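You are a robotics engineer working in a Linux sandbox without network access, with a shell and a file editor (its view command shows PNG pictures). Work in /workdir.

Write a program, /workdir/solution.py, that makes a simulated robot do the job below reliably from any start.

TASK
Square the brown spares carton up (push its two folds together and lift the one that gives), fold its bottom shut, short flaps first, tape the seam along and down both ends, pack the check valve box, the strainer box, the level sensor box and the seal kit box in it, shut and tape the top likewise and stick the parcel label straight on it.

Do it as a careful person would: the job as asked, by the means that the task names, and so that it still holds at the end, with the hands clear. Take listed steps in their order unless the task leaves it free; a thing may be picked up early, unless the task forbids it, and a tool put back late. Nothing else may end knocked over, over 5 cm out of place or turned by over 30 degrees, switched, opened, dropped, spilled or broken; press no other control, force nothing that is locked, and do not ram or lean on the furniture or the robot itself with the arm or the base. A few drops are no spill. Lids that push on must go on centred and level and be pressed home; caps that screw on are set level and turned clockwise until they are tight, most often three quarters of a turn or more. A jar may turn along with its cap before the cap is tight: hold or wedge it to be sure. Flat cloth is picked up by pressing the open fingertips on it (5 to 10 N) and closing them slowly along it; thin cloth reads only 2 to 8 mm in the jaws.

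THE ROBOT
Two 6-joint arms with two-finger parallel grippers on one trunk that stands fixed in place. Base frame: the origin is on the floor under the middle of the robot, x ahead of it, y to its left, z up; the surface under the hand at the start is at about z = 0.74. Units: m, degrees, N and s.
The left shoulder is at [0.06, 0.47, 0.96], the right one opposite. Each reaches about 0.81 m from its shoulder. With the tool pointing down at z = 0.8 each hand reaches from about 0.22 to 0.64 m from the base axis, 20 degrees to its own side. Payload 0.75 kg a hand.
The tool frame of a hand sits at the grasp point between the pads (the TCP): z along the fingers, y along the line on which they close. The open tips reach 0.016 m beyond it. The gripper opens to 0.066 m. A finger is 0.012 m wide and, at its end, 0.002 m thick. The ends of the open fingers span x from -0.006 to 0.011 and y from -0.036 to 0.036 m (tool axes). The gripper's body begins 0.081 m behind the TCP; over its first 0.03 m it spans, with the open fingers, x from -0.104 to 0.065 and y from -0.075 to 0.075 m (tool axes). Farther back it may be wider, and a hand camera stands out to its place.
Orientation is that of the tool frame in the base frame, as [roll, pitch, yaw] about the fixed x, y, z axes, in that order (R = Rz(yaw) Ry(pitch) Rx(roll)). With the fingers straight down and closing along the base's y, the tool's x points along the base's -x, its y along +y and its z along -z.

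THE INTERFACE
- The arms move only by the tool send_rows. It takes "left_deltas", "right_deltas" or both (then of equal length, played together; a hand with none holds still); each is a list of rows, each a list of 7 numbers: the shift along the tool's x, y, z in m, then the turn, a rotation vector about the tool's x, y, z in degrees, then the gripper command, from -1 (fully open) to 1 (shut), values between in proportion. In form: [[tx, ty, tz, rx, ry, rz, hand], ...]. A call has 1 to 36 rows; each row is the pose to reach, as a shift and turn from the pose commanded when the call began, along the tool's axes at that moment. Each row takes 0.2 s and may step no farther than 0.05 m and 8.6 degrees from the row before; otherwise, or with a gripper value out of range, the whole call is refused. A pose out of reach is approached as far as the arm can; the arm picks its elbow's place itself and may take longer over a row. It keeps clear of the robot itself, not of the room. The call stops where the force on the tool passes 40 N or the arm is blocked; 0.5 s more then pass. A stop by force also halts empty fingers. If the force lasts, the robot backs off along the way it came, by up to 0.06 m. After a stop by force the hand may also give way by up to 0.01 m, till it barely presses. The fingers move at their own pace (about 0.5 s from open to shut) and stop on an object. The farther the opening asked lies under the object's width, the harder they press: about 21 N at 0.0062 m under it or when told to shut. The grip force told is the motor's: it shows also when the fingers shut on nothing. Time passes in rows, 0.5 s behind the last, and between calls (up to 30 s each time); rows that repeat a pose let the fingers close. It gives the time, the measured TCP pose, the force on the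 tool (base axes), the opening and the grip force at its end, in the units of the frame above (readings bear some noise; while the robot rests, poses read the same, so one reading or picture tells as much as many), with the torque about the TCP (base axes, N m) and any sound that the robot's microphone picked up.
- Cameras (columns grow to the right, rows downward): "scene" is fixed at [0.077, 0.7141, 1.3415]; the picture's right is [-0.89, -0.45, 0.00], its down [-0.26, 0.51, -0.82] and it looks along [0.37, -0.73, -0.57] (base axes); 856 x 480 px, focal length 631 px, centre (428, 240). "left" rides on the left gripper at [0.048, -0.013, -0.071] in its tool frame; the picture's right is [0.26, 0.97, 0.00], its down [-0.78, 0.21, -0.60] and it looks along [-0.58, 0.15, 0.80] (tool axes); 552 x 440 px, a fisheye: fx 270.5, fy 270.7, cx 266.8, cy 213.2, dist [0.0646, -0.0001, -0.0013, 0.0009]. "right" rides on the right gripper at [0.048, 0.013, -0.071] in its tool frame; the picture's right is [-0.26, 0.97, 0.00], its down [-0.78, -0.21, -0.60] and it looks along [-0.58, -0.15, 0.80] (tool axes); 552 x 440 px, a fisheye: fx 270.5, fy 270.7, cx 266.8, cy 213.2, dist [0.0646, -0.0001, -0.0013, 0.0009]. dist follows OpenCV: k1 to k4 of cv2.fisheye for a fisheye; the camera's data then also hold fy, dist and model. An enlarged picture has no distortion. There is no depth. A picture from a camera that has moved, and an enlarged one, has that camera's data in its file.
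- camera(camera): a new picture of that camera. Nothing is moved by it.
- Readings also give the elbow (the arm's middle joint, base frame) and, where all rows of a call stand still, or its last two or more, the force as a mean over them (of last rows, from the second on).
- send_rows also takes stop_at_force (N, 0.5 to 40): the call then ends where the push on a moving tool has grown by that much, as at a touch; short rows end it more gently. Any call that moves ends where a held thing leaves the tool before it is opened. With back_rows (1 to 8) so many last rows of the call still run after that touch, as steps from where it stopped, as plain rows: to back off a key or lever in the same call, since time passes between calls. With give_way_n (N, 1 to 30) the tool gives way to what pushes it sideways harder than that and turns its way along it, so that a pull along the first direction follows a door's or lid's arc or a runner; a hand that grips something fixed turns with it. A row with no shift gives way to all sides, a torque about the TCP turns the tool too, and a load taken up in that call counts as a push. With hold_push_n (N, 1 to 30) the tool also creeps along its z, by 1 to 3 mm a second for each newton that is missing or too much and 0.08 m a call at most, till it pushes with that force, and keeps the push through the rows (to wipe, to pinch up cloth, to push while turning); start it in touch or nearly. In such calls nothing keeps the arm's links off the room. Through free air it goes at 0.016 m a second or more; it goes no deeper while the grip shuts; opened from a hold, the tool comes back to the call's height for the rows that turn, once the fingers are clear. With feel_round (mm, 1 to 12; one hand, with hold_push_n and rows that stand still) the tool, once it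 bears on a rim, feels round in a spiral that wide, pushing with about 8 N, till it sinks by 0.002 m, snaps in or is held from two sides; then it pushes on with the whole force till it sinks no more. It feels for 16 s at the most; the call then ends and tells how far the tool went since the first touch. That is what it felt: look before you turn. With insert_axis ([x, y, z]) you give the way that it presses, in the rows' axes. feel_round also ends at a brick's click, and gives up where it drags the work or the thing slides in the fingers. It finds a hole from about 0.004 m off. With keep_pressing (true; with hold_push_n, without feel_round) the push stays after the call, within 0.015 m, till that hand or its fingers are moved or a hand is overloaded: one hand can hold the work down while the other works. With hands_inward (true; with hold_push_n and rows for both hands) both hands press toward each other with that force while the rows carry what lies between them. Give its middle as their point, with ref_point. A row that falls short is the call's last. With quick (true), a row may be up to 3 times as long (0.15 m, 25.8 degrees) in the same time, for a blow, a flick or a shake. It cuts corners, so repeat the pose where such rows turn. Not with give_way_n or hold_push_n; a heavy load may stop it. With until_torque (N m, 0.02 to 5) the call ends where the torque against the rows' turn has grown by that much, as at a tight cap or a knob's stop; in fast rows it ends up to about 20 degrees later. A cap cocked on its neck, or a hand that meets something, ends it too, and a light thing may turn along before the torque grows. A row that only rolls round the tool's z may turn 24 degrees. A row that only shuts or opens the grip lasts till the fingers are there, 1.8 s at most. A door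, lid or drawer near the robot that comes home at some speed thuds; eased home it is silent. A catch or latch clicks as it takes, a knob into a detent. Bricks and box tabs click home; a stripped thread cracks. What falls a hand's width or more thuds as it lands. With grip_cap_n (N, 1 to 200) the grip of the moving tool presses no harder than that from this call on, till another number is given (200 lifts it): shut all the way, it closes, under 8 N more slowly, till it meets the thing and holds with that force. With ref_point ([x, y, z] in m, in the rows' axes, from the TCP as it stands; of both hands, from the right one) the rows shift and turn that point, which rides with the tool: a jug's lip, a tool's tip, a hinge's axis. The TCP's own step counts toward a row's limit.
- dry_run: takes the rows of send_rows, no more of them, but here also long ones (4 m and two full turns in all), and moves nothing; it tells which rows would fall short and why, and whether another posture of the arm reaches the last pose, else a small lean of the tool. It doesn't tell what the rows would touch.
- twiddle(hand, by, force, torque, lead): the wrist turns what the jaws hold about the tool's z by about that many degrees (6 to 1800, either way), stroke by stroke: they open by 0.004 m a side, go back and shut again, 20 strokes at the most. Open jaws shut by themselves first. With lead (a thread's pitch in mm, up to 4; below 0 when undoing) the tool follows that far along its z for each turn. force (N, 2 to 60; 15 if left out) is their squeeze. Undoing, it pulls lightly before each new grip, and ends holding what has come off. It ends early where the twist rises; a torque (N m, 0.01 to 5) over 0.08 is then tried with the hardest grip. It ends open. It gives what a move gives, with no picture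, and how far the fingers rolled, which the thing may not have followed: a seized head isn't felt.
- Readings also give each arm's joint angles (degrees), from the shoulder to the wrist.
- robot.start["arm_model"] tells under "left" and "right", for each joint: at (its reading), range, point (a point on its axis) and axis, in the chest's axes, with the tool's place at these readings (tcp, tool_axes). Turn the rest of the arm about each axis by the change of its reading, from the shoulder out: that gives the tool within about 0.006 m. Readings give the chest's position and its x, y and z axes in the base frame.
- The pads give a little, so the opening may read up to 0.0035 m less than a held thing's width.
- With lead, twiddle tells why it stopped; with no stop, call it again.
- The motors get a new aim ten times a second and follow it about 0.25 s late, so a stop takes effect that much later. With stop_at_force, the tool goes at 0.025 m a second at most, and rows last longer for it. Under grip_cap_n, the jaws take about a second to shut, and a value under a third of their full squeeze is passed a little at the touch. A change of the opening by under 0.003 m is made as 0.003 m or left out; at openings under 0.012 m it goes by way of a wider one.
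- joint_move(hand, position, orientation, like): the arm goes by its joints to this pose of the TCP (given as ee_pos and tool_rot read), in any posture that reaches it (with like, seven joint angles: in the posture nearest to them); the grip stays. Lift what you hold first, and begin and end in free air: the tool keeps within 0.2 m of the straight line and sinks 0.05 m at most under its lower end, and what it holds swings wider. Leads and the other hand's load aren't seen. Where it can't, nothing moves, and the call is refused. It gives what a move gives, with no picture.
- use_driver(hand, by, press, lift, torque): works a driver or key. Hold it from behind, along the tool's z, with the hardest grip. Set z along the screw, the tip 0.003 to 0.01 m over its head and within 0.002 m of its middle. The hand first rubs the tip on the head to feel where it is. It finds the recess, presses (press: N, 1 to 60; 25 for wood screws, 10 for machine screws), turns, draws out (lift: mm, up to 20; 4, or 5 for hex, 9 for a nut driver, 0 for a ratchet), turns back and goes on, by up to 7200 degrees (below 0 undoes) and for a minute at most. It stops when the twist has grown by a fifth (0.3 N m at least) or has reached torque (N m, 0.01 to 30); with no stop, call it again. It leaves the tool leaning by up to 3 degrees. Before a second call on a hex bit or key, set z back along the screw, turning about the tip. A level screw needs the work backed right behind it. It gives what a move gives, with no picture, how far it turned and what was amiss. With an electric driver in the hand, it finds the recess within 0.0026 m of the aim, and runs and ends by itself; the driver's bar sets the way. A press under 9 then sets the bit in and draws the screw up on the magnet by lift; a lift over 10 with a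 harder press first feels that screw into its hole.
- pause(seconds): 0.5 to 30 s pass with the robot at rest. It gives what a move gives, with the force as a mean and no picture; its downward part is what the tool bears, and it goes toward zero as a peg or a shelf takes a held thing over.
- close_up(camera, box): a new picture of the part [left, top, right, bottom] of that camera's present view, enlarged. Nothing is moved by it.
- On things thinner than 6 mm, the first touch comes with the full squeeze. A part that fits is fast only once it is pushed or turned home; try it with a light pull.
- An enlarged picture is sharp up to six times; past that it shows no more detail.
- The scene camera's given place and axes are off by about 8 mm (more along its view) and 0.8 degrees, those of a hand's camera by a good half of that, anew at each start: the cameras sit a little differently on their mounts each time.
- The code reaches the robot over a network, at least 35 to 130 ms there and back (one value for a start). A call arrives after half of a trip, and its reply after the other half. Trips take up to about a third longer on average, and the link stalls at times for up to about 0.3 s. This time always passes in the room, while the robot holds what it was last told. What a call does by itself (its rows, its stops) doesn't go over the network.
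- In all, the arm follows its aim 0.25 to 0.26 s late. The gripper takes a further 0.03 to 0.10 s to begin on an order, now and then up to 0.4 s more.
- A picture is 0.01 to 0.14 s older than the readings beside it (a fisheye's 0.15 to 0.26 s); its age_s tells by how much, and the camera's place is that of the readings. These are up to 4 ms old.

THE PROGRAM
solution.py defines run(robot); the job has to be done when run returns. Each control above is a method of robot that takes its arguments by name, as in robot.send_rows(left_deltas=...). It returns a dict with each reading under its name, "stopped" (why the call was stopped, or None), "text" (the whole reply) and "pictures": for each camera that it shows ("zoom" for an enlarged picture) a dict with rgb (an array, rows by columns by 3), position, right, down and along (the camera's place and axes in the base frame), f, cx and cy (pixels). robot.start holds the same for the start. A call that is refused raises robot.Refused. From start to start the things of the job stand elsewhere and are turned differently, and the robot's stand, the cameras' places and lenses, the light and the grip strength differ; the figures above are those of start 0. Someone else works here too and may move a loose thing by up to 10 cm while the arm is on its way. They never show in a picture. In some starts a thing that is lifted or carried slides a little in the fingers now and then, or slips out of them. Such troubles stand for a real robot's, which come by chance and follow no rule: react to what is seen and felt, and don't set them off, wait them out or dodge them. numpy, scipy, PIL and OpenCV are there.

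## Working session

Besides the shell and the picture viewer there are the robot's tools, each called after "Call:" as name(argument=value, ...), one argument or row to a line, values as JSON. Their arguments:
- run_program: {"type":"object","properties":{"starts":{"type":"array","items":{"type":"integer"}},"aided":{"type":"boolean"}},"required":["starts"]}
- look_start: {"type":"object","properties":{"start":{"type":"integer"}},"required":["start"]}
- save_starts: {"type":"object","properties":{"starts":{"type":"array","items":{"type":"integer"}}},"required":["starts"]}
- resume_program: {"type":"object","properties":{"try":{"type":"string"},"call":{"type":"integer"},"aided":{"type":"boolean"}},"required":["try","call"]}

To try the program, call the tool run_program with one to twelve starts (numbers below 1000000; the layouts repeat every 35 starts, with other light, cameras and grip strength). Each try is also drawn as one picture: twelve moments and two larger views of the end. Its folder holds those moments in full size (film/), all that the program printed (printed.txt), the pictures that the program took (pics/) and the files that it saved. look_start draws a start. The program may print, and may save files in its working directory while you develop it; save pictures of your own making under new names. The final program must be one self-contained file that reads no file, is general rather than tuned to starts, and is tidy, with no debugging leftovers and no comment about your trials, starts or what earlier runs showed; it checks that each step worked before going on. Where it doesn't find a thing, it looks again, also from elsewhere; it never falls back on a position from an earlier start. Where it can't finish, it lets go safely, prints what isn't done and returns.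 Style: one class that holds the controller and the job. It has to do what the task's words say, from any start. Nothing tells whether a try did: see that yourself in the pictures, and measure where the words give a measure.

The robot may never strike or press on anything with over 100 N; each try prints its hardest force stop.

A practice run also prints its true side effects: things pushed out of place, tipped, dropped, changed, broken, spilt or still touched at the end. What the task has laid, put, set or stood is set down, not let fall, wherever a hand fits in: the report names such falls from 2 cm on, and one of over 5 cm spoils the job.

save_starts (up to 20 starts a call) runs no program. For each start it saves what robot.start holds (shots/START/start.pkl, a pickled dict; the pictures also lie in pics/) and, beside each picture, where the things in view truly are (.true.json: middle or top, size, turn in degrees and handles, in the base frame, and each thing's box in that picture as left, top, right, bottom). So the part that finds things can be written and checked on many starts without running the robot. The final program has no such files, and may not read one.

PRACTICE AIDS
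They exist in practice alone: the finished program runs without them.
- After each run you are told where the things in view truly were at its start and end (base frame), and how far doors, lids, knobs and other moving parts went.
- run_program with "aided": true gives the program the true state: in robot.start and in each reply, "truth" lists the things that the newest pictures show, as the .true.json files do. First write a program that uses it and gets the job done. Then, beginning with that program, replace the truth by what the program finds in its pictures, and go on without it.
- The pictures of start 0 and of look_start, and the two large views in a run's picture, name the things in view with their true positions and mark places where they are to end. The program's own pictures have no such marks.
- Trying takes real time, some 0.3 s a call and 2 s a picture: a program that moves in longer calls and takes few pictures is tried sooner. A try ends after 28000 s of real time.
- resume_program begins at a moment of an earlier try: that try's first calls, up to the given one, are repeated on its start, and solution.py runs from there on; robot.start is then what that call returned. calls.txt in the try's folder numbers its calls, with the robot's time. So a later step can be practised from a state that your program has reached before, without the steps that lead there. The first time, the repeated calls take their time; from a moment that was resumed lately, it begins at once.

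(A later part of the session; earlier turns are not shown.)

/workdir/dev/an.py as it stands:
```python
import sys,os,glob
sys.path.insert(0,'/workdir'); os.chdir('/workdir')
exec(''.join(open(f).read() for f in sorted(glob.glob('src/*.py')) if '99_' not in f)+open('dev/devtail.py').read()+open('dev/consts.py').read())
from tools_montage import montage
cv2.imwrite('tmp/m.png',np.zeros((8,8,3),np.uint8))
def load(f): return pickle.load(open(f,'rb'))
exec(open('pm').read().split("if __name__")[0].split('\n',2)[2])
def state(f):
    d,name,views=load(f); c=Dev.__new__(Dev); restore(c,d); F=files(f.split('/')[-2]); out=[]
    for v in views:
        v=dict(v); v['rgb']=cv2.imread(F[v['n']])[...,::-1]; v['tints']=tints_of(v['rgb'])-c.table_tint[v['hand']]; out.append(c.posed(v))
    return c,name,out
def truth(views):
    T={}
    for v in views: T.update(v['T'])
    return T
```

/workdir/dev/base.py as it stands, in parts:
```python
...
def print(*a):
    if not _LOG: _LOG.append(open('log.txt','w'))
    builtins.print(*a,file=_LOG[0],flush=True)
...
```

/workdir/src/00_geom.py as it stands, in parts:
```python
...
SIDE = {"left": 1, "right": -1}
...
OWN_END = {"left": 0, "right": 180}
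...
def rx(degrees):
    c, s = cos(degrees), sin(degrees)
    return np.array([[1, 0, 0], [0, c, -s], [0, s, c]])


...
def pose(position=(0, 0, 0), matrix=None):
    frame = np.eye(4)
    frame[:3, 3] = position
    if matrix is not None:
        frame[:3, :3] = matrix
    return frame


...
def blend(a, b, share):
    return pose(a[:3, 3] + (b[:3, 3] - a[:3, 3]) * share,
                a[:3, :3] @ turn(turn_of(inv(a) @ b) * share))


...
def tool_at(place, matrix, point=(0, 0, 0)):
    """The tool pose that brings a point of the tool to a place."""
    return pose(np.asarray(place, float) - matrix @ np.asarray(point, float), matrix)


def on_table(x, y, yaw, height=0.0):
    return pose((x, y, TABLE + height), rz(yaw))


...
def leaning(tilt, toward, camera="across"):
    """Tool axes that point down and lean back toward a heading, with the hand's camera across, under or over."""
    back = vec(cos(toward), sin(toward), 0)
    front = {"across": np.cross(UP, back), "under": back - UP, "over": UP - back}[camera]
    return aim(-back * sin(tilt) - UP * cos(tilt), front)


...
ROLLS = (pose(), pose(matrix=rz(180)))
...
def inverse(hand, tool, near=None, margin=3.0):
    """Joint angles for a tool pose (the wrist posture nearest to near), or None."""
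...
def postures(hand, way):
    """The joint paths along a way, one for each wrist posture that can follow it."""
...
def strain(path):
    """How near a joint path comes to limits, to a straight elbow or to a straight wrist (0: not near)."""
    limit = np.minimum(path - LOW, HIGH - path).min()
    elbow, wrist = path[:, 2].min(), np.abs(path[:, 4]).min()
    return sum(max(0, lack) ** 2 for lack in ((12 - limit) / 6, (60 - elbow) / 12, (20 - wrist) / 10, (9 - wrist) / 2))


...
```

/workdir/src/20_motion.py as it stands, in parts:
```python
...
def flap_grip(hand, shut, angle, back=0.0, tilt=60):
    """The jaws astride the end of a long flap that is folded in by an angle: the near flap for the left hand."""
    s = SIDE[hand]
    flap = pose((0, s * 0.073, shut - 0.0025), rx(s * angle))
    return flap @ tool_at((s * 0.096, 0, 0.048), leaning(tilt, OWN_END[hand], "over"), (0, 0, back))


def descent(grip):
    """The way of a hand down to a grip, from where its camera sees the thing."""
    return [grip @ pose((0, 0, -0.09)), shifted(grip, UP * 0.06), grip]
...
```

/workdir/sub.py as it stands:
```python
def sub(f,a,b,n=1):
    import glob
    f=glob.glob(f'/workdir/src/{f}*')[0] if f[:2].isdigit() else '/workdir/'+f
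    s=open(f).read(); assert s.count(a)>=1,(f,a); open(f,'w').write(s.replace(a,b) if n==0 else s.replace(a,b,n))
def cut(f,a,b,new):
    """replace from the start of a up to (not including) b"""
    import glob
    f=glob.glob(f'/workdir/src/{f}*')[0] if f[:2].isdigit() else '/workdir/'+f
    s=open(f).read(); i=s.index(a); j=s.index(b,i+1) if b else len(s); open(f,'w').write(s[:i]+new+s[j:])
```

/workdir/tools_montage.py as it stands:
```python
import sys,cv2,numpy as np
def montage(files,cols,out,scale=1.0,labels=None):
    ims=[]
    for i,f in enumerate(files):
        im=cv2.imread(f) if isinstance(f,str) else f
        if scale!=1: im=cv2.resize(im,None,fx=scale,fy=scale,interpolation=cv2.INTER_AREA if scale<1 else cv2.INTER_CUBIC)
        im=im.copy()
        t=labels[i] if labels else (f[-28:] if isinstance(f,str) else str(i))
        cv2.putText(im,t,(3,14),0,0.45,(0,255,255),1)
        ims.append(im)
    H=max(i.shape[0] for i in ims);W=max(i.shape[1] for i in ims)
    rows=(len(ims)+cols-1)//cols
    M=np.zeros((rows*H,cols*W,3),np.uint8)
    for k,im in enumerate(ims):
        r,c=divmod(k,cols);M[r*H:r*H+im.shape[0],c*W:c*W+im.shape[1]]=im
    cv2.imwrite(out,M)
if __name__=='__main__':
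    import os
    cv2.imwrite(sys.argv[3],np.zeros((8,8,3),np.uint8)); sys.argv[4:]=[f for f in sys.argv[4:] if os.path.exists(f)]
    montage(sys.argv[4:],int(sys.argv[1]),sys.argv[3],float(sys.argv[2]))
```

```bash
cd /workdir && cat src/10_vision.py
```

```text
# ----------------------------------------------------------------- pictures

# The span of each colour's tints, taken against those of the table: (lowest, highest).
PALETTE = {
    "table": ((-0.03, -0.05, -0.2), (0.08, 0.04, 0.12)),
    "card": ((0.42, 0.08, -0.25), (0.49, 0.17, 0.2)),
    "tape": ((0.55, 0.45, -0.25), (0.68, 0.68, 0.12)),
    "blue": ((-0.3, -0.64, -0.25), (-0.1, -0.48, 0.08)),
    "handle": ((-0.3, -0.64, -0.25), (-0.1, -0.48, 0.08)),
    "white": ((0.22, -0.22, 0.14), (0.28, -0.12, 0.4)),
    "dark": ((0.13, -0.3, -0.55), (0.27, -0.12, 0.03)),
    "steel": ((0.19, -0.24, -0.15), (0.28, -0.11, 0.25)),
    "green": ((-0.03, -0.04, -0.3), (0.08, 0.08, 0.08)),
    "navy": ((0.02, -0.5, -0.35), (0.14, -0.33, 0.1)),
    "cream": ((0.32, 0.08, 0.1), (0.38, 0.18, 0.26)),
    "orange": ((0.58, 0.12, -0.26), (0.78, 0.34, 0.15)),
    "yellow": ((0.33, 0.4, -0.26), (0.42, 0.58, 0.18)),
}
SPANS = np.float32(list(PALETTE.values()))
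COLOUR = {name: number for number, name in enumerate(PALETTE)}

# The outline of a fingertip as the hand's camera sees it, from the face of its pad.
FINGER = np.array([(14.8, 12.8, -12), (9.1, 0.4, 16), (-0.8, 0.3, 16), (-12.8, 3.4, -20)]) / 1000


def camera_pose(picture):
    axes = np.column_stack([picture["right"], picture["down"], picture["along"]])
    return pose(picture["position"], Rotation.from_matrix(axes).as_matrix())


def project(view, points):
    local = carry(inv(view["pose"]), points)
    out = np.hypot(local[..., 0], local[..., 1]) + 1e-12
    angle = np.arctan2(out, local[..., 2])
    scale = angle * np.polyval(view["bend"], angle ** 2) / out
    return local[..., :2] * scale[..., None] * view["focal"] + view["centre"]


def rays(view, pixels):
    flat = (np.asarray(pixels, float) - view["centre"]) / view["focal"]
    angle = out = np.linalg.norm(flat, axis=-1, keepdims=True) + 1e-12
    for _ in range(8):
        angle = out / np.polyval(view["bend"], angle ** 2)
    return np.concatenate([flat * np.sin(angle) / out, np.cos(angle)], -1) @ view["pose"][:3, :3].T


def tints_of(rgb):
    """Red over green, green over blue and brightness of each pixel, all as logarithms."""
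    logs = np.log(cv2.GaussianBlur(rgb.astype(np.float32), (0, 0), 0.8) + 6)
    return logs @ np.float32([[1, 0, 0.1], [-1, 1, 0.1], [0, -1, 0.1]])


def tints_at(view, pixels):
    """The tints at rows of pixels; not a number where the picture does not show the room."""
    return cv2.remap(view["shown"], pixels.astype(np.float32), None, cv2.INTER_LINEAR, borderValue=(np.nan,) * 3)


def likeness(tints, colours):
    span = SPANS[colours]
    off = tints - np.clip(tints, span[..., 0, :], span[..., 1, :])
    return np.exp(-(off ** 2).sum(-1) / 0.01)


def colours_along(parts, eye, directions):
    """The colour of the first part that each ray meets."""
    frames, halves = np.array([part[0] for part in parts]), np.array([part[1] for part in parts])[:, None]
    eyes = np.einsum("mij,mi->mj", frames[:, :3, :3], eye - frames[:, :3, 3])[:, None]
    steps = directions @ frames[:, :3, :3] + 1e-12
    first, last = (-halves - eyes) / steps, (halves - eyes) / steps
    near, far = np.minimum(first, last).max(2), np.maximum(first, last).min(2)
    near[(near > far) | (far < 0)] = np.inf
    return np.array([COLOUR[part[2]] for part in parts])[near.argmin(0)] * np.isfinite(near.min(0))


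def between(half, spacing):
    count = round(2 * half / spacing)
    return (np.arange(count) + 0.5) / max(count, 1) * 2 - 1


def rims(parts, spacing):
    """Points on the parts' edges, as the part's number, the place in it (-1 to 1) and the edge's direction."""
    found = [(number, *np.roll((along, a, b), axis), *frame[:3, axis])
             for number, (frame, half, _) in enumerate(parts) for axis in range(3)
             for along in between(half[axis], spacing) for a in (-1, 1) for b in (-1, 1)]
    found = np.array(found)
    return found[:, 0].astype(int), found[:, 1:4], found[:, 4:]


def points_of(parts, numbers, places):
    frames, halves = np.array([part[0] for part in parts])[numbers], np.array([part[1] for part in parts])[numbers]
    return np.einsum("nij,nj->ni", frames[:, :3, :3], places * halves) + frames[:, :3, 3]


def skin(parts, spacing):
    """Points on the parts' outer faces, with their normals and colours."""
    found = [(number, *np.roll((side, a, b), axis), *frame[:3, axis] * side)
             for number, (frame, half, _) in enumerate(parts) for axis in range(3) for side in (-1, 1)
             for a in between(half[axis - 2], spacing) for b in between(half[axis - 1], spacing)]
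    found = np.array(found)
    numbers, normals = found[:, 0].astype(int), found[:, 4:]
    points = points_of(parts, numbers, found[:, 1:4])
    outer = distances([(inv(frame), half) for frame, half, _ in parts], points + 1e-4 * normals).min(0) > 0
    outer, colours = np.flatnonzero(outer & (normals[:, 2] > -0.9)), np.array([COLOUR[part[2]] for part in parts])[numbers]
    cells = np.round(np.column_stack([points / spacing, normals, colours]))
    outer = outer[np.unique(cells[outer], axis=0, return_index=True)[1]]
    return points[outer], normals[outer], colours[outer]


def crossings(view, points, directions):
    """Where edge points lie in a picture, and the picture's direction across each edge."""
    spots = project(view, points)
    return spots, unit(project(view, points + 0.001 * directions) - spots + 1e-9)[:, ::-1] * (1, -1)


def edges_near(view, spots, across, sides, reach):
    """Looks across each spot for a step between two colours.

    Gives the steps' pixels, which spots were in sight, and at which of them a step was found.
    """
    offsets = np.arange(-reach - 3, reach + 3.1, 0.5)
    line = tints_at(view, spots[:, None] + across[:, None] * offsets[:, None])
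    slope = np.linalg.norm(gaussian_filter1d(line, 1.5, axis=1, order=1), axis=2)[:, 6:-6]
    before, after = line[:, :-12], line[:, 12:]
    gate = 1
    for own, other, colour, beyond in ((before, after, *sides.T[..., None]), (after, before, *sides.T[::-1, :, None])):
        gate = gate * np.where(colour > 0, likeness(own, colour), 1 - 0.9 * likeness(own, beyond))
    score = np.nan_to_num(slope * gate) * np.exp(-0.5 * (offsets[6:-6] / reach) ** 2)
    rows, best = np.arange(len(spots)), np.clip(score.argmax(1), 1, score.shape[1] - 2)
    low, peak, high = (np.nan_to_num(slope[rows, best + step]) for step in (-1, 0, 1))
    offset = offsets[6 + best] + np.clip(0.25 * (high - low) / np.maximum(2 * peak - low - high, 1e-6), -0.7, 0.7)
    return spots + across * offset[:, None], np.isfinite(slope[:, 2 * reach]), score[rows, best] > 0.012


def match_edges(parts, view, reach):
    """Pairs the edges that parts should show with steps in a picture.

    Gives the paired points (part numbers and places), their pixels, the directions across, and how many
    points should have been plain to see.
    """
    eye = view["pose"][:3, 3]
    numbers, places, directions = rims(parts, max(0.004, 0.025 * np.linalg.norm(parts[0][0][:3, 3] - eye)))
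    spots, across = crossings(view, points_of(parts, numbers, places), directions)
    seen = np.array([colours_along(parts, eye, rays(view, spots + across * off)) for off in (-3.5, -0.1, 0.1, 3.5)])
    shown = (seen[0] == seen[1]) & (seen[2] == seen[3]) & (seen[0] != seen[3])
    shown[shown.argmax()] = True
    sides = seen[::3, shown]
    pixels, sighted, found = edges_near(view, spots[shown], across[shown], sides.T, reach)
    found &= sighted
    plain = sighted & (np.abs(SPANS[sides[0]] - SPANS[sides[1]]).max((1, 2)) > 0.12)
    return numbers[shown][found], places[shown][found], pixels[found], across[shown][found], (plain | found).sum()


def edge_misses(parts, view, match):
    numbers, places, pixels, across, _ = match
    return ((project(view, points_of(parts, numbers, places)) - pixels) * across).sum(1)


def finger_outline(opening, side):
    return (FINGER + (0, opening / 2, 0)) * (1, side, 1)


def match_fingers(view, reach):
    """Pairs the fingertips' edges with steps in a picture: points in the tool frame, pixels, directions across."""
    points, directions = [], []
    for side in (-1, 1):
        corners = finger_outline(view["opening"], side)[::side]
        for a, b, count in zip(corners, corners[1:], (6, 3, 6)):
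            points += list(np.linspace(a, b, count + 2)[1:-1])
            directions += [unit(b - a)] * count
    points, own = np.array(points), {**view, "pose": view["mount"], "shown": view["tints"]}
    spots, across = crossings(own, points, np.array(directions))
    pixels, _, found = edges_near(own, spots, across, np.tile((0, COLOUR["dark"]), (len(points), 1)), reach)
    return points[found], pixels[found], across[found]


def placed(frame, parts):
    return [(frame @ own, half, colour) for own, half, colour in parts]


def cover(faces, frame, views, shifts=((0, 0, 0),)):
    """How well the pictures show each of a thing's colours on its faces (0 to 1), for each shift of its frame."""
    points, normals, colours = faces
    points, normals = carry(frame, points) + np.asarray(shifts)[:, None], normals @ frame[:3, :3].T
    groups, gain, sighted, most = colours[:, None] == np.unique(colours), 0, 0, 1e-6
    for view in views:
        facing = np.maximum((unit(view["pose"][:3, 3] - points) * normals).sum(2), 0)
        like = likeness(tints_at(view, project(view, points)), colours)
        gain, sighted = gain + np.nan_to_num(like * facing) @ groups, sighted + (np.isfinite(like) * facing) @ groups
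        most = np.maximum(most, facing @ groups)
    shares = np.maximum((gain + 0.05 * most) / (sighted + 0.15 * most), 0.02)
    return np.exp(np.average(np.log(shares), 1, most ** 0.4))


def search(parts, height, views, area, yaws, step):
    """The likeliest places (x, y, yaw) of a thing; area holds the points of the table to try."""
    tops = area + UP * (TABLE + height + max(frame[2, 3] + half[2] for frame, half, _ in parts))
    area = area[np.any([likeness(tints_at(view, project(view, tops[None]))[0], 0) < 0.5 for view in views], 0)]
    if not len(area):
        return []
    faces = skin(parts, step * 1.3)
    scores = np.array([cover(faces, on_table(0, 0, yaw, height), views, area) for yaw in yaws])
    found = []
    for _ in range(3):
        turned, at = np.unravel_index(scores.argmax(), scores.shape)
        found.append((*area[at, :2], yaws[turned]))
        scores[np.ix_(np.abs(wrap(yaws - yaws[turned])) < 40, np.linalg.norm(area - area[at], axis=1) < 3 * step)] = 0
    return found


def grid(low, high, step):
    return np.array([(x, y, 0) for x in np.arange(low[0], high[0], step) for y in np.arange(low[1], high[1], step)])


def solve(misses, change, scale):
    """Makes the misses (pixels) small, heeding those far beyond the scale little, with as small a change as will do.

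    Gives the change, the misses that remain and how uncertain each part of the change still is.
    """
    miss, prior = misses(change), 6 * np.eye(len(change))
    slope = np.column_stack([misses(change + 1e-3 * step) - miss for step in np.eye(len(change))]) / 1e-3
    for wider in (4, 2, 1, 1):
        weighted = slope.T / (1 + (miss / (scale * wider)) ** 2)
        change = change - np.linalg.solve(weighted @ slope + prior, weighted @ miss + prior @ change)
        miss = misses(change)
    return change, miss, np.sqrt(np.diag(np.linalg.inv(weighted @ slope + prior) @ prior))


def fit(shape, values, leeway, views, reaches=(12, 6, 3)):
    """Adjusts the values of shape(*values) till its edges lie on those in the pictures.

    Gives the values, the share of the edges in sight that were met, and how uncertain each value still is.
    """
    first, leeway = np.asarray(values, float), np.asarray(leeway, float)
    change = np.zeros(len(first))

    def misses(change):
        parts = shape(*first + change * leeway)
        return np.concatenate([edge_misses(parts, view, match) for view, match in zip(views, matches)])

    for reach in reaches:
        matches = [match_edges(shape(*first + change * leeway), view, reach) for view in views]
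        change, miss, doubt = solve(misses, change, max(1, reach / 5))
    return first + change * leeway, (np.abs(miss) < 2).sum() / (sum(match[-1] for match in matches) + 5), doubt * leeway


# ------------------------------------------------- what the things look like

def part(colour, low, high, frame=pose()):
    """A coloured block between two corners that are given in mm."""
    low, high = np.asarray(low) / 1000, np.asarray(high) / 1000
    return frame @ pose((low + high) / 2), (high - low) / 2, colour


def built(form):
    return form[0](*form[1:])


def flat_shape():
    return [part("card", (-108, -123.5, 0.5), (108, 123.5, 3)), part("card", (-258, -123.5, 9.5), (-42, 123.5, 12.5)),
            part("card", (-42, -119, 6), (108, 119, 8)), part("card", (-258, -119, 4), (-108, 119, 6.5)),
            part("card", (-42, -48, 1), (111, 48, 7)), part("card", (-261, -48, 6), (-42, 48, 12.5))]


def tube_shape(angle, foot=HALF_TUBE):
    """The carton lying on its front wall, with its ends raised by an angle. foot is short if the far end is shut."""
    wall = partial(part, "card", (-108, -1000 * foot, 0), (108, 123.5, 3))
    end = partial(part, "card", (-1.5, 4 - 1000 * foot, 0), (1.5, 119, 150))
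    return [wall(), wall(pose((-WIDE * cos(angle), 0, WIDE * sin(angle)))),
            *(end(pose((x, 0, 0.0015), ry(angle - 90))) for x in (-0.1115, 0.1115)),
            *[part("card", (-108, -1000 * foot, 3), (108, 3 - 1000 * foot, 150))] * int(foot < 0.1)]


def lying(side, angle=88):
    """The form of the carton that lies with this side toward the robot."""
    return tube_shape, angle, HALF_TUBE if side == "bottom" else SHUT["top"] - WALL / 2


def standing_shape(shut, shear, near, far, short):
    """The carton on end, with the long and short flaps at its upper end folded in by these angles."""
    parts = [part("card", (-108, -72, 0), (108, 72, 6))] * int(shut < 0.13)
    for s, angle in ((1, near), (-1, far)):
        side = pose((s * 0.075 * sin(shear), s * 0.075 * cos(shear), shut - 0.002))
        end = pose((s * 0.1115, 0, shut - 0.005), rz(-shear))
        parts += [part("card", (-111, -1.5, 3 - 1000 * shut), (111, 1.5, 0), side),
                  part("card", (-108, -1.5, 0), (108, 1.5, 75), side @ pose(matrix=rx(s * angle))),
                  part("card", (-1.5, -75, 6 - 1000 * shut), (1.5, 75, 0), end),
                  part("card", (-1.5, -71, 0), (1.5, 71, 73), end @ pose(matrix=ry(-s * short)))]
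    return parts


def standing(side, near=0, far=0, short=0):
    """The form of the carton that stands with this side up."""
    return standing_shape, SHUT[side], 0, near, far, short


def box_shape(name, toppled=False):
    half = np.array(BOXES[name]) * 500
    x, y, z = half
    body, *prints = {"check valve": ["green", ("white", -24, -14.5, 20, 14.5), ("cream", 25, -y, 31, y)],
                     "strainer": ["orange"],
                     "level sensor": ["navy", ("dark", -x, -y, -5, y)],
                     "seal kit": ["yellow", ("white", -26, -20.5, 26, -7), ("orange", -17, 2, 17, 9)]}[name]
    frame = pose((0, 0, y / 1000), rx(90)) if toppled else pose((0, 0, z / 1000))
    return [part(body, -half, half, frame)] + [
        part(colour, (a, b, z), (c, d, z + 0.2), frame) for colour, a, b, c, d in prints]


def disc(colour, radius, low, high, frame):
    return [part(colour, (-radius, -radius * 0.2, low), (radius, radius * 0.2, high), frame @ pose(matrix=rz(angle)))
            for angle in np.arange(0, 180, 22.5)]


def gun_shape(up=1):
    hub = pose((0.037, 0.0095 * up, 0))
    return [part("handle", (-153, -9.5, -16), (-34, 9.5, 16), pose((0, -0.017 * up, 0))),
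            *disc("tape", 52.5, -24, 24, hub), *disc("blue", 37, 24, 24.5, hub)]


def upturned_gun_shape():
    """On this side a plate covers most of the roll."""
    nose = pose((0.072, -0.024, 0), rz(41))
    plate = [part("steel", (0, 0, 23), (length, width, 26), nose) for length, width in ((110, 10), (86, 23), (60, 40))]
    return placed(pose(UP * -0.002, ry(-4)), [*gun_shape(-1), part("steel", (-37, -23, 23), (72, 38, 26)), *plate])


def label_shape():
    return [part("white", (-57, -38, 0), (57, 38, 0.2))]


def feeder_shape():
    """In the frame of the label on it."""
    return label_shape() + [part("dark", (-84, -59, -75), (22, 59, -2.5))]


def leaflet_shape():
    """Its lower part, and the bare table round its foot, which tells it from the wall."""
    board = pose(matrix=ry(-63))
    return [part("white", (0, -210, -1), (90, 210, 0), board), part("table", (-50, -260, -1), (0, 260, 0)),
            part("table", (0, 210, -1), (90, 260, 0), board), part("table", (0, -260, -1), (90, -210, 0), board)]


# For each thing: its shape, the height of its frame over the table and the step of a search for it.
MODELS = {"carton": (flat_shape, 0, 0.025), "leaflet": (leaflet_shape, 0, 0.025),
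          "label": (feeder_shape, LABEL_HEIGHT, 0.018), "gun": (gun_shape, GUN_HEIGHT, 0.014),
          **{name: (partial(box_shape, name), 0, 0.009) for name in BOXES}}
LEAST_MATCH = {**dict.fromkeys(MODELS, 0.33), "gun": 0.38, "strainer": 0.22, "seal kit": 0.2}
FORM_LEEWAY = {tube_shape: (12, 0.0001), standing_shape: (0.0001, 3, 6, 6, 5)}

# The room that things take, where that is not the block round their shape.
BULK = {"gun": [(pose(), (-0.016, -0.063, -0.029), (0.154, 0.063, 0.029)),
                (pose(), (-0.154, -0.028, -0.017), (-0.016, 0.028, 0.017))],
        "label": [(pose(), (-0.084, -0.059, -0.075), (0.022, 0.059, 0)), (pose(), (0, -0.038, -0.05), (0.057, 0.038, 0.002))],
        "leaflet": [(pose(matrix=ry(-63)), (0, -0.215, -0.05), (0.3, 0.215, 0.002))]}
```

```bash
cd /workdir && cat > tmp/a2.py <<'EOF'
exec(open('dev/an.py').read())
for bench in [on_table(.345,-.005,100),on_table(.33,-.005,100),on_table(.36,-.005,100),on_table(.345,-.02,100),on_table(.345,0.025,100)]:
  goal=on_table(.385,-.22,130)
  for first in (-42,-30,-55):
    def pinch(hand, share, back=0.0, way=0.0, rise=0.0, tilt=60):
        return blend(bench, goal, way) @ flap_grip(hand, .1 + rise, first + (71 - first) * share, back, tilt)
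    folding = [(share, 0, 0, -0.002) for share in np.linspace(0, 1, 16)]
    moving = [(1, 0, way, 0) for way in np.linspace(0, 1, 5)]
    st=[(0, 0.08), *folding[::3], *moving]
    o=[]
    for tilt in (60,68,52,76,44,36,28):
        P=[p for roll in ROLLS for p in postures('left',[pinch('left',*s,tilt=tilt)@roll for s in st])]
        o.append(f"{tilt}:{min([round(strain(p),1) for p in P],default='-')}")
    print(bench[:2,3],first,*o)
first=-42;bench=on_table(.345,-.005,100)
for tilt in (60,44):
  for roll in ROLLS:
    print(tilt); 
    for s in st[:5]: print(inverse('left',pinch('left',*s,tilt=tilt)@roll,None,-360).round())
EOF
export OMP_NUM_THREADS=1; timeout 100 python3 tmp/a2.py
```

```text
[ 0.345 -0.005] -42 60:- 68:- 52:- 76:- 44:- 36:- 28:0.1
[ 0.345 -0.005] -30 60:- 68:- 52:2.4 76:- 44:- 36:1.9 28:0.1
[ 0.345 -0.005] -55 60:- 68:- 52:2.9 76:- 44:- 36:- 28:0.1
[ 0.33  -0.005] -42 60:- 68:- 52:- 76:- 44:- 36:1.7 28:0.1
[ 0.33  -0.005] -30 60:- 68:- 52:2.7 76:- 44:- 36:1.6 28:0.1
[ 0.33  -0.005] -55 60:- 68:- 52:2.6 76:- 44:- 36:1.7 28:0.1
[ 0.36  -0.005] -42 60:- 68:- 52:2.9 76:- 44:- 36:- 28:0.1
[ 0.36  -0.005] -30 60:- 68:- 52:2.0 76:- 44:- 36:2.2 28:0.1
[ 0.36  -0.005] -55 60:- 68:- 52:3.0 76:- 44:- 36:- 28:0.1
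[ 0.345 -0.02 ] -42 60:- 68:- 52:1.7 76:- 44:- 36:1.2 28:0.1
[ 0.345 -0.02 ] -30 60:- 68:- 52:1.2 76:- 44:- 36:1.2 28:0.1
[ 0.345 -0.02 ] -55 60:- 68:- 52:1.5 76:- 44:- 36:1.3 28:0.1
[0.345 0.025] -42 60:- 68:- 52:- 76:- 44:- 36:- 28:0.1
[0.345 0.025] -30 60:- 68:- 52:- 76:- 44:3.8 36:- 28:0.1
[0.345 0.025] -55 60:- 68:- 52:- 76:- 44:4.3 36:- 28:0.1
60
[ 80.   2. 157.  27. -49. 124.]
[ 74.  18. 143.  19. -49. 127.]
[ 63.  12. 141. -10. -35. 163.]
[  52.   13.  136.  -49.  -35. -149.]
[  43.   19.  129.  -71.  -48. -117.]
60
[ 80.   2. 157.  27. -49. -56.]
[ 74.  18. 143.  19. -49. -53.]
[ 63.  12. 141. -10. -35. -17.]
[ 52.  13. 136. -49. -35.  31.]
[ 43.  19. 129. -71. -48.  63.]
44
[ 90.  -2. 145.  76. -38.  84.]
[ 81.  14. 136.  57. -36.  98.]
[ 68.   8. 133.  32.  -9. 126.]
[ 54.   9. 127.  82.  20.  81.]
[ 44.  17. 120.  76.  43.  95.]
44
[ 90.  -2. 145.  76. -38. -96.]
[ 81.  14. 136.  57. -36. -82.]
[ 68.   8. 133.  32.  -9. -54.]
[ 54.   9. 127.  82.  20. -99.]
[ 44.  17. 120.  76.  43. -85.]
```

```bash
cd /workdir && cat > tmp/a2.py <<'EOF'
exec(open('dev/an.py').read())
for s0 in [(0,.08),(0,.05,0,.02),(0,.04,0,.04),(0,.03,0,.05),(0,.02,0,.06)]:
 print(s0)
 for bench in [on_table(.345,-.005,100),on_table(.345,0.025,100),on_table(.36,-.05,100),on_table(.39,-.03,100)]:
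  goal=on_table(.385,-.22,130)
  for first in (-42,):
    def pinch(hand, share, back=0.0, way=0.0, rise=0.0, tilt=60):
        return blend(bench, goal, way) @ flap_grip(hand, .1 + rise, first + (71 - first) * share, back, tilt)
    folding = [(share, 0, 0, -0.002) for share in np.linspace(0, 1, 16)]
    moving = [(1, 0, way, 0) for way in np.linspace(0, 1, 5)]
    st=[s0, *folding[::3], *moving]
    o=[]
    for h in SIDE:
     for tilt in (60,68,52,76,44):
        P=[p for roll in ROLLS for p in postures(h,[pinch(h,*s,tilt=tilt)@roll for s in st])]
        o.append(f"{tilt}:{min([round(strain(p),1) for p in P],default='-')}")
     o.append('|')
    print(' ',bench[:2,3],first,*o, inverse('left',pinch('left',*s0),None,-360).round()[2])
EOF
export OMP_NUM_THREADS=1; timeout 100 python3 tmp/a2.py
```

```text
(0, 0.08)
  [ 0.345 -0.005] -42 60:- 68:- 52:- 76:- 44:- | 60:0.3 68:0 52:4.0 76:0 44:- | 157.0
  [0.345 0.025] -42 60:- 68:- 52:- 76:- 44:- | 60:1.0 68:0 52:10.5 76:0 44:- | 163.0
  [ 0.36 -0.05] -42 60:1.1 68:2.6 52:0.3 76:3.0 44:17.0 | 60:0.4 68:0 52:4.6 76:0 44:- | 147.0
  [ 0.39 -0.03] -42 60:2.1 68:- 52:0.6 76:- 44:- | 60:- 68:1.7 52:- 76:0.0 44:- | 150.0
(0, 0.05, 0, 0.02)
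  [ 0.345 -0.005] -42 60:3.0 68:- 52:1.0 76:- 44:- | 60:0.1 68:0 52:2.1 76:0 44:- | 151.0
  [0.345 0.025] -42 60:- 68:- 52:- 76:- 44:- | 60:0.6 68:0 52:5.6 76:0 44:- | 157.0
  [ 0.36 -0.05] -42 60:0.0 68:0.4 52:0.3 76:0.6 44:17.0 | 60:0.1 68:0 52:1.9 76:0 44:- | 142.0
  [ 0.39 -0.03] -42 60:0.2 68:0.7 52:0.1 76:0.8 44:- | 60:6.0 68:0.9 52:- 76:0.0 44:- | 144.0
(0, 0.04, 0, 0.04)
  [ 0.345 -0.005] -42 60:1.8 68:- 52:0.4 76:- 44:- | 60:0.1 68:0 52:1.9 76:0 44:- | 149.0
  [0.345 0.025] -42 60:- 68:- 52:2.4 76:- 44:- | 60:0.6 68:0 52:5.4 76:0 44:- | 155.0
  [ 0.36 -0.05] -42 60:0 68:0.1 52:0.3 76:0.3 44:17.0 | 60:0.1 68:0 52:1.7 76:0 44:- | 140.0
  [ 0.39 -0.03] -42 60:0.0 68:0.2 52:0.1 76:0.4 44:- | 60:5.5 68:0.9 52:- 76:0.0 44:- | 142.0
(0, 0.03, 0, 0.05)
  [ 0.345 -0.005] -42 60:1.0 68:2.4 52:0.1 76:- 44:- | 60:0.0 68:0 52:1.7 76:0 44:- | 147.0
  [0.345 0.025] -42 60:- 68:- 52:1.6 76:- 44:- | 60:0.5 68:0 52:5.0 76:0 44:- | 153.0
  [ 0.36 -0.05] -42 60:0 68:0 52:0.3 76:0.0 44:17.0 | 60:0.0 68:0 52:1.4 76:0 44:7.9 | 137.0
  [ 0.39 -0.03] -42 60:0 68:0.0 52:0.1 76:0.1 44:- | 60:5.0 68:0.8 52:- 76:0.0 44:- | 139.0
(0, 0.02, 0, 0.06)
  [ 0.345 -0.005] -42 60:0.5 68:1.4 52:0.0 76:2.0 44:- | 60:0.0 68:0 52:1.5 76:0 44:9.0 | 145.0
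  [0.345 0.025] -42 60:2.6 68:- 52:0.9 76:- 44:- | 60:0.5 68:0 52:4.7 76:0 44:- | 151.0
  [ 0.36 -0.05] -42 60:0 68:0 52:0.3 76:0 44:17.0 | 60:0.0 68:0 52:1.1 76:0 44:6.3 | 135.0
  [ 0.39 -0.03] -42 60:0 68:0 52:0.1 76:0 44:- | 60:4.6 68:0.7 52:- 76:0.0 44:- | 137.0
```

```bash
cd /workdir && cat > tmp/a2.py <<'EOF'
exec(open('dev/an.py').read())
def flap_grip(hand, shut, angle, back=0.0, tilt=60,out=0):
    s = SIDE[hand]
    flap = pose((0, s * 0.073, shut - 0.0025), rx(s * angle))
    return flap @ tool_at((s * 0.096, 0, 0.048+out), leaning(tilt, OWN_END[hand], "over"), (0, 0, back))
for s0 in [(0,.03,0,0,.04),(0,.02,0,0,.05),(0,.01,0,0,.06)]:
 print(s0)
 for bench in [on_table(.345,-.005,100),on_table(.345,0.025,100),on_table(.36,-.05,100),on_table(.39,-.03,100),on_table(.3,-.065,100)]:
  goal=on_table(.385,-.22,130)
  for first in (-42,):
    def pinch(hand, share, back=0.0, way=0.0, rise=0.0,out=0, tilt=60):
        return blend(bench, goal, way) @ flap_grip(hand, .1 + rise, first + (71 - first) * share, back, tilt,out)
    folding = [(share, 0, 0, -0.002) for share in np.linspace(0, 1, 16)]
    moving = [(1, 0, way, 0) for way in np.linspace(0, 1, 5)]
    st=[s0, *folding[::3], *moving]
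    o=[]
    for h in SIDE:
     for tilt in (60,68,52,76,44):
        P=[p for roll in ROLLS for p in postures(h,[pinch(h,*s,tilt=tilt)@roll for s in st])]
        o.append(f"{tilt}:{min([round(strain(p),1) for p in P],default='-')}")
     o.append('|')
    print(' ',bench[:2,3],first,*o, inverse('left',pinch('left',*s0),None,-360).round()[2])
EOF
export OMP_NUM_THREADS=1; timeout 100 python3 tmp/a2.py
```

```text
(0, 0.03, 0, 0, 0.04)
  [ 0.345 -0.005] -42 60:1.3 68:2.8 52:0.2 76:- 44:- | 60:2.0 68:0.1 52:- 76:0 44:- | 148.0
  [0.345 0.025] -42 60:- 68:- 52:1.9 76:- 44:- | 60:5.7 68:0.6 52:- 76:0 44:- | 154.0
  [ 0.36 -0.05] -42 60:0 68:0.0 52:0.3 76:0.1 44:17.0 | 60:1.9 68:0.1 52:- 76:0 44:- | 138.0
  [ 0.39 -0.03] -42 60:0 68:0.2 52:0.1 76:0.3 44:- | 60:- 68:7.2 52:- 76:1.2 44:- | 141.0
  [ 0.3   -0.065] -42 60:0 68:0 52:0.4 76:0.0 44:21.3 | 60:0 68:0 52:0.1 76:0 44:0.5 | 136.0
(0, 0.02, 0, 0, 0.05)
  [ 0.345 -0.005] -42 60:0.7 68:1.9 52:0.0 76:2.7 44:- | 60:3.2 68:0.3 52:- 76:0 44:- | 146.0
  [0.345 0.025] -42 60:- 68:- 52:1.2 76:- 44:- | 60:9.2 68:1.3 52:- 76:0.0 44:- | 152.0
  [ 0.36 -0.05] -42 60:0 68:0 52:0.3 76:0.0 44:17.0 | 60:2.9 68:0.3 52:- 76:0 44:- | 136.0
  [ 0.39 -0.03] -42 60:0 68:0.0 52:0.1 76:0.1 44:- | 60:- 68:- 52:- 76:2.2 44:- | 139.0
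  [ 0.3   -0.065] -42 60:0 68:0 52:0.4 76:0 44:21.3 | 60:0 68:0 52:0.1 76:0 44:0.7 | 134.0
(0, 0.01, 0, 0, 0.06)
  [ 0.345 -0.005] -42 60:0.3 68:1.1 52:0.0 76:1.8 44:- | 60:5.0 68:0.7 52:- 76:0 44:- | 144.0
  [0.345 0.025] -42 60:2.3 68:- 52:0.8 76:- 44:- | 60:- 68:2.5 52:- 76:0.2 44:- | 150.0
  [ 0.36 -0.05] -42 60:0 68:0 52:0.3 76:0 44:17.0 | 60:4.3 68:0.6 52:- 76:0 44:- | 134.0
  [ 0.39 -0.03] -42 60:0 68:0 52:0.1 76:0.0 44:- | 60:- 68:- 52:- 76:3.6 44:- | 137.0
  [ 0.3   -0.065] -42 60:0 68:0 52:0.4 76:0 44:21.3 | 60:0 68:0 52:0.1 76:0 44:0.9 | 132.0
```

```bash
cd /workdir && cat > tmp/e29.py <<'EOF'
from sub import *
sub('20','''    """The jaws astride the end of a long flap that is folded in by an angle: the near flap for the left hand."""
    s = SIDE[hand]
    flap = pose((0, s * 0.073, shut - 0.0025), rx(s * angle))
    return flap @ tool_at((s * 0.096, 0, 0.048), leaning(tilt, OWN_END[hand], "over"), (0, 0, back))
''','''    """The jaws astride the end of a long flap that is folded in by an angle: the near flap for the left hand.

    Where that flap is bent outward the left arm has little room, so it stands back over the flap's edge.
    """
    s = SIDE[hand]
    flap, over = pose((0, s * 0.073, shut - 0.0025), rx(s * angle)), 0.7 * back * (s > 0 and angle < -15)
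    return flap @ tool_at((s * 0.096, 0, 0.048 + over), leaning(tilt, OWN_END[hand], "over"), (0, 0, back - over))
''')
EOF
PYTHONPATH=. python3 tmp/e29.py; export OMP_NUM_THREADS=1; timeout 550 ./mockall "0 2 21 1" "34 27 18 19" 2>&1 | cut -c1-200 | tail -90; cat src/60_tape.py src/65_label.py
```

```text
0 ok t=1175
2 ok t=1237
21 ok t=1153
1 ok t=1138
34 ok t=1180
27 ok t=1142
18 ok t=1155
19 ok t=1242

 0 places [(0.31, -0.12, 105), (0.33, -0.09, 93), (0.34, -0.0, 100)] edge 0.19 tapet {r stand tape_sea: -4} 
 2 places [(0.38, -0.16, 112), (0.36, -0.06, 93), (0.36, -0.02, 100)] edge 0.27 tapet {r stand tape_sea: -4} 
 21 places [(0.49, -0.06, 89), (0.33, -0.05, 93), (0.36, -0.0, 100)] edge 0.22 splay {r strain look_at: 5} tapet {r stand tape_sea: -4} 
 1 places [(0.39, -0.07, 115), (0.38, -0.09, 93), (0.36, -0.05, 100)] edge 0.22 tapet {r stand tape_sea: -4} 
 34 places [(0.47, -0.07, 79), (0.36, -0.06, 93), (0.38, -0.0, 100)] edge 0.27 square {r gun square_u: -7} tapet {r stand tape_sea: -4} 
 27 places [(0.45, -0.12, 75), (0.33, -0.11, 93), (0.34, -0.02, 100)] edge 0.21 tapet {r stand tape_sea: -4} 
 18 places [(0.33, -0.2, 90), (0.3, -0.2, 93), (0.3, -0.06, 100)] edge 0.22 square {r gun square_u: 1} tapet {r stand tape_sea: -4} 
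 19 places [(0.51, -0.12, 90), (0.41, -0.11, 93), (0.39, -0.03, 100)] edge 0.32 pack {l label drag_box: 1} tapet {l stand fold_lon: 1, r stand tape_sea: -4} 
    # ---- taping

    def over_gun(self, frame, rises, **options):
        """Brings the right hand over the handle of a gun that lies at frame. Gives its pose there for any rise."""

        def grip(pitch, swing, rise):
            high = max(0, rise - 0.06)
            axes = rz(swing * (1 + high / 0.06)) @ aim(vec(cos(pitch), 0, -sin(pitch)), vec(1, 0, 0))
            return frame() @ pose((high / 3 - 0.045, -0.017, rise - 0.004), axes)

        styles = [(pitch, swing) for pitch in (48, 56, 64) for swing in (0, 6, -6, 12, -12)]
        ways = [[grip(*style, rise) for rise in rises] for style in styles]
        costs = [pitch / 8 + abs(swing) / 6 for pitch, swing in styles]
        return partial(grip, *styles[self.approach("right", *ways, costs=costs, without=("gun",), **options)])

    def shut_on_handle(self):
        self.jaws(right=0)
        if not 0.012 < self.opening("right") < 0.024:
            raise Trouble("the fingers missed the tape gun's handle")

    def take_gun(self):
        grip = self.close_in("gun", ["right"], lambda: self.over_gun(lambda: self.things["gun"], (0.14, 0.06, 0), gap=0.05))
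        self.glide(right=grip(0.06))
        self.settle("right")
        self.glide(right=grip(0), step=0.01)
        self.settle("right")
        self.shut_on_handle()
        if self.gun_home is None:
            self.gun_home = self.gun_spot = self.things["gun"]
        self.hold_gun(pose((-0.047, -0.012, -0.008), aim(vec(cos(36), 0, -sin(36)), vec(1, 0, 0))))
        self.glide(right=[grip(0.06), grip(0.14)], step=0.015, rest=2)

    def hold_gun(self, held):
        self.hold("right", "gun", held, GUN_OUTLINE)
        self.load["right"] = (GUN_MASS, carry(inv(held), (0.02, 0, 0)))
        self.tip["right"] = carry(inv(held), ROLLER)

    def check_held_gun(self):
        """Sees how the gun sits in the fingers."""
        view, tool = self.look("right"), self.where("right")

        def held(*change):
            return self.held["right"] @ nudge(change)

        change, met, _ = fit(lambda *change: placed(tool @ inv(held(*change)), gun_shape()), np.zeros(6),
                             (6, 1, 6, 2, 8, 3), [view], (30, 20, 10, 5, 3))
        if met < 0.25:
            raise Trouble("the tape gun does not sit right in the hand")
        self.hold_gun(held(*change))

    def put_gun(self):
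        """Lays the gun back in its place, or a little aside while the carton has still to be turned over."""
        self.gun_spot = spot = self.gun_home if self.side_up() == "top" else self.gun_rest()
        grip = self.over_gun(lambda: spot, (0.14, 0.06, 0))
        self.glide(right=grip(0.06))
        self.settle("right")
        self.glide(right=grip(0), step=0.005)
        self.unload("right")
        self.jaws(right=0.05)
        self.note("gun", spot)
        self.glide(right=[grip(0.06), grip(0.14)], step=0.012)

    def gun_is_back(self):
        self.inspect("gun", "right")
        return self.forms["gun"] == (gun_shape,) and apart(self.things["gun"], self.gun_spot) < 0.04

    def retrieve_gun(self):
        """Brings the gun back to its place if it has slipped from the fingers."""
        if self.gun_spot is None or self.gun_is_back():
            return
        astray = inv(self.gun_spot) @ self.things["gun"]
        if self.forms["gun"] != (gun_shape,) or abs(yaw_of(astray)) > 30 or np.linalg.norm(astray[:2, 3]) > 0.12:
            self.swivel_gun()
        self.take_gun()
        self.put_gun()

    def swivel_gun(self):
        """Lifts the gun by the end of its handle, so that it swivels and hangs, and lays it down the right way up."""
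        out = (self.gun_spot[:3, 3] - SHOULDER["right"]) * (1, 1, 0)
        spot = shifted(self.gun_spot, unit(out) * min(0, 0.42 - np.linalg.norm(out)))

        def handle(frame, angle, tilt, rise=0.0, up=1):
            """The grip on a gun that is raised about its head by an angle, drawn in to where the arm reaches."""
            place = (0.15 - 0.275 * cos(angle), -0.017 * up, 0.275 * sin(angle) + rise - 0.004 + 0.002 * up - angle / 4000)
            tool = frame @ tool_at(place, leaning(tilt, 180, "under")) @ ROLLS[up < 0]
            while angle and stretch("right", tool) > 0.56:
                tool = shifted(tool, unit((SHOULDER["right"] - tool[:3, 3]) * (1, 1, 0)) * 0.005)
            return tool

        def lifting(tilt, roll):
            up = 1 if self.forms["gun"] == (gun_shape,) else -1
            stations = [(0, 0.12), (0, 0.05), *((angle, 0) for angle in range(0, 80, 10)), (80, 0.06)]
            return [handle(self.things["gun"], angle, tilt * (1 - angle / 80), rise, up) @ roll for angle, rise in stations]

        def laying(roll):
            stations = [(80, 0, 0.06), (75, 45, 0.05), *((angle, 20 + angle / 3) for angle in range(70, -1, -10)), (0, 20, 0.12)]
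            return [handle(spot @ pose((station[0] / 1400, 0, 0)), *station) @ roll for station in stations]

        def approach():
            styles = [(tilt, roll) for tilt in (0, 20, -20, 40, -40) for roll in ROLLS]
            costs = [abs(tilt) / 40 + self.easiest("right", [laying(roll)])[0] for tilt, roll in styles]
            return styles[self.approach("right", *(lifting(*style) for style in styles), gap=0.05, costs=costs, without=("gun",))]

        tilt, roll = self.close_in("gun", ["right"], approach)
        up, down = lifting(tilt, roll), laying(roll)
        for tool in up[1:3]:
            self.glide(right=tool, step=0.01)
            self.settle("right")
        self.shut_on_handle()
        try:
            self.hold("right", "gun", pose(), CORNERS * (0.08, 0.07, 0.06) + (0, 0, 0.21))
            self.load["right"] = (GUN_MASS / 2, np.zeros(3))
            self.glide(right=up[3:], step=0.012)
            self.load["right"] = (GUN_MASS, vec(0, 0, 0.15))
            self.approach("right", down, without=("table",))
            self.glide(right=down[1:3], step=0.01)
            self.load["right"] = (GUN_MASS / 2, np.zeros(3))
            self.glide(right=down[3:-1], step=0.012)
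        finally:
            self.unload("right")
            self.note("gun", spot, (gun_shape,))
        self.jaws(right=0.05)
        self.glide(right=down[-1])

    def gun_rest(self):
        """A place for the gun, near its own, that leaves room for the hand that turns the carton over."""
        hand = carry(self.carton, sweep("right", [pose((0, *AXLE)) @ spindle("right", out) for out in (END, 0.16)]))
        hand = hand[hand[:, 2] < TABLE + 0.085, :2]

        def cost(far):
            points = carry(shifted(self.gun_home, (0, -far, 0)), GUN_OUTLINE)
            return far + 10 * max(0, 0.07 - cdist(points[:, :2], hand).min()) + 20 * max(0, 0.02 - self.inside(points))

        return shifted(self.gun_home, (0, -min(np.arange(0, 0.25, 0.02), key=cost), 0))

    def tape_seam(self, side):
        """Rolls one strip up the right end, along the seam and down the left end, and cuts it."""
        carton, level, r = self.carton, SHUT[side], ROLLER_RADIUS
        along = carton[:3, 0]

        def roller(x, z, lean):
            """The gun is slanted where the reach ends, and leans less where the hand would meet the robot's plate."""
            slant = 0
            for _ in range(40):
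                axes = rz(slant) @ aim(vec(0, 1, 0), vec(-sin(lean), 0, -cos(lean)))
                tool = carton @ tool_at((x, 0, level + z), axes, ROLLER) @ self.held["right"]
                q = inverse("right", tool, None, -360)
                if abs(slant) < 12 and (stretch("right", tool) > 0.58 or q[1] > 66):
                    slant += np.sign(lean)
                elif lean > 68 and q is not None and carry(
                        self.command_for("right", q, 0), hand_points())[:, 2].min() < PLATE + 0.008:
                    lean -= 1
                else:
                    break
            return tool

        def corner(z):
            return carton @ tool_at((0.06, -0.06, SHUT[side] + z), leaning(52, -38, "under"), (0.006, 0, TIP))

        def roll(stations, push, step=0.005):
            self.glide(right=[roller(*station) for station in stations], step=step, twist=3, pushes={"right": push})

        def bite(end, z, lean, push):
            """Presses the roller on an end wall till the tape is heard to run. Gives the roller's place."""
            for inward in (0.004, 0.008, 0.012, 0.017):
                roll([(end * (wall - inward), z, lean)], push, step=0.002)
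                if "rip" in self.heard:
                    break
            return end * (wall - inward)

        wall, depth, first, last = END + r, 0.036, -55, 82
        course = [(-wall - 0.04, 0.06, -30), (-wall - 0.025, -depth, first), (-wall, 0.03, -30), (0, r, 0),
                  (wall, r, 40), (wall, 0, last), (wall, -depth, last), (wall, -depth, 35)]
        self.approach("right", [roller(*station) for station in course])
        self.settle("right")
        self.check_held_gun()
        self.glide(right=roller(*course[1]), step=0.012)
        self.settle("right")
        roll([(-wall - 0.004, -depth, first)], along * 0, step=0.004)
        self.heard = []
        x = bite(-1, -depth, first, along * 3 + UP)
        roll([(x, -0.02, -58), (x, 0.003, first)], along * 3 + UP * 2, step=0.004)
        roll([(-wall, 0.02, -45), (-END - 0.005, 0.026, -22), (-END + 0.01, 0.024, 0)], along)
        roll([(-END + 0.016, r - 0.005, 2)], -UP * 6 + along)
        roll([(-0.02, r - 0.005, 2)], -UP * 6 + along * 2, step=0.006)
        touch = carry(inv(carton) @ self.where("right"), self.tip["right"])[2] - r
        level += np.clip(touch - level, -0.01, 0.01)
        self.back_off("left", UP * 0.02)
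        self.glide(left=[corner(0.025), corner(0.005)], gaps={"left": 0})
        self.glide(left=corner(0), step=0.002, pushes={"left": -UP * 12})
        roll([(0.06, r - 0.004, 10), (END - 0.01, r, 32), (END + 0.006, r + 0.003, 38)], -UP * 6 + along * 2, step=0.006)
        roll([(wall + 0.008, 0.004, 60), (wall + 0.012, -0.018, last)], -UP)
        self.heard = []
        roll([(wall, -0.022, last)], -along * 4 - UP, step=0.002)
        x = bite(1, -0.028, last, -along * 4 - UP)
        roll([(x - 0.003, z, last) for z in (-0.038, -0.048)], -along * 4 - UP, step=0.003)
        roll([(wall + 0.008, -0.046, last)], along * 0, step=0.004)
        roll([(wall + 0.04, -0.04, 25)], along * 0, step=0.008)
        roll([(wall + 0.04, 0.04, 15), (0.05, 0.09, 0), (-0.08, 0.1, -10)], along * 0, step=0.02)
        self.back_off("left", UP * 0.05)
        self.check_held_gun()

    def tape_seen(self, views, points):
        """The share of these points of the carton's middle plane that pictures show tape at, or right beside."""
        points = carry(self.carton, np.asarray(points)[:, None] + [(0, y, 0) for y in (-0.012, -0.006, 0.006, 0.012)])
        shown = np.any([likeness(tints_at(view, project(view, points)), COLOUR["tape"]) > 0.5 for view in views], 0)
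        return shown.any(1).mean()

    def is_taped(self, side):
        """Whether the flaps are down, with tape along the seam and down both ends."""
        shut, views = SHUT[side], self.inspect("carton", *SIDE)
        if min(self.flaps(side)[:2]) < 80:
            return False
        shares = [self.tape_seen(views, [(x, 0, shut) for x in np.linspace(-0.1, 0.1, 21)])]
        for hand, s in SIDE.items():
            view = self.look_at(hand, carry(self.carton, (s * END, 0, shut - 0.03)), 0.2,
                                yaw_of(self.carton) + OWN_END[hand] - 25 * (hand == "right"), (25, 10))
            shares.append(self.tape_seen([view], [(s * END, 0, shut - depth) for depth in np.linspace(0.01, 0.035, 11)]))
        return min(shares) > 0.9


    # ---- the label

    def peel_label(self):
        """Peels the label off its feeder by the free end."""

        def pinch(hand, back=0.0, rise=0.0, swing=0):
            return self.things["label"] @ tool_at((LABEL[1] / 2 - 0.017 + back, 0, rise), leaning(70, swing), (0, 0, TIP))

        way = [(0.06, 0.05), (0.035,), (), (0, 0.02), (0.02, 0.09)]
        pinch = self.line_up("label", pinch, way, {"left": 0.022}, [{"swing": swing} for swing in (0, -20, -40)])
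        self.glide(left=pinch("left", *way[1]), step=0.012)
        self.settle("left")
        self.glide(left=pinch("left"), step=0.005)
        self.settle("left")
        self.jaws(left=0)
        self.glide(left=[pinch("left", *station) for station in way[3:]], step=0.005)
        self.hold("left", "peeled label", inv(self.things["label"]) @ pinch("left"),
                  [(-LABEL[1] / 2, y, z) for y in (-0.038, 0.038) for z in (-0.06, 0.02)])

    def stick_label(self):
        """Lays the label on the carton along the seam, pins it down, lets go of it and presses it on."""
        if not self.holding["left"]:
            self.park("right")
            self.peel_label()
        spot = self.carton @ pose((*LABEL_SPOT, SHUT["top"]))

        def pinch(rise, back=0.0):
            return spot @ pose((back, 0, rise)) @ self.held["left"]

        def fingers(x, y, z):
            return spot @ tool_at((x, y, z), leaning(8, 90, "under"), (0.002, 0, TIP))

        def dab(x, y, force):
            self.glide(right=fingers(x, y, 0.012), pushes={"right": np.zeros(3)})
            self.glide(right=fingers(x, y, 0), step=0.004, pushes={"right": -UP * force})

        self.approach("left", [pinch(0.1), pinch(0)])
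        self.glide(left=pinch(0.06), step=0.01)
        self.settle("left")
        self.glide(left=pinch(0.025), step=0.005)
        self.glide(left=pinch(0.007), step=0.004)
        self.settle("left")
        self.unload("left")
        self.approach("right", [fingers(-0.008, 0, 0.08), fingers(-0.008, 0, 0)], gap=0.03)
        self.glide(right=fingers(-0.008, 0, 0.03))
        self.settle("right")
        dab(-0.008, 0, 12)
        self.jaws(left=0.008)
        self.glide(left=[pinch(0.006, 0.03), pinch(0.01, 0.06)], step=0.004)
        self.glide(left=pinch(0.08, 0.1))
        for x, y in ((0.031, 0), (0.031, 0.023), (-0.031, 0.023), (-0.031, -0.023), (0.031, -0.023)):
            self.back_off("right", UP * 0.015)
            dab(x, y, 7)
        self.back_off("right", UP * 0.06)

    def is_labelled(self):
        """Whether the label lies on the carton's top. Tells if it is askew, as that cannot be mended."""
        if self.holding["left"]:
            return False
        views = self.inspect("carton", *SIDE)

        def label(x, y, yaw):
            return placed(self.carton @ pose((x, y, SHUT["top"]), rz(yaw)), label_shape())

        values, met, _ = fit(label, (*LABEL_SPOT, 0), (0.02, 0.02, 8), views, (24, 12, 6, 3))
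        if met > 0.4 and abs(values[2]) > 7:
            print(f"Not done as asked: the label is askew by {abs(values[2]):.0f} degrees.")
        return met > 0.4
```

```bash
cd /workdir && ./mk dev/z1.py && cat dev/z1.py && cp -r src old/src_0945
```

```text
def run(robot): drive(robot)
```

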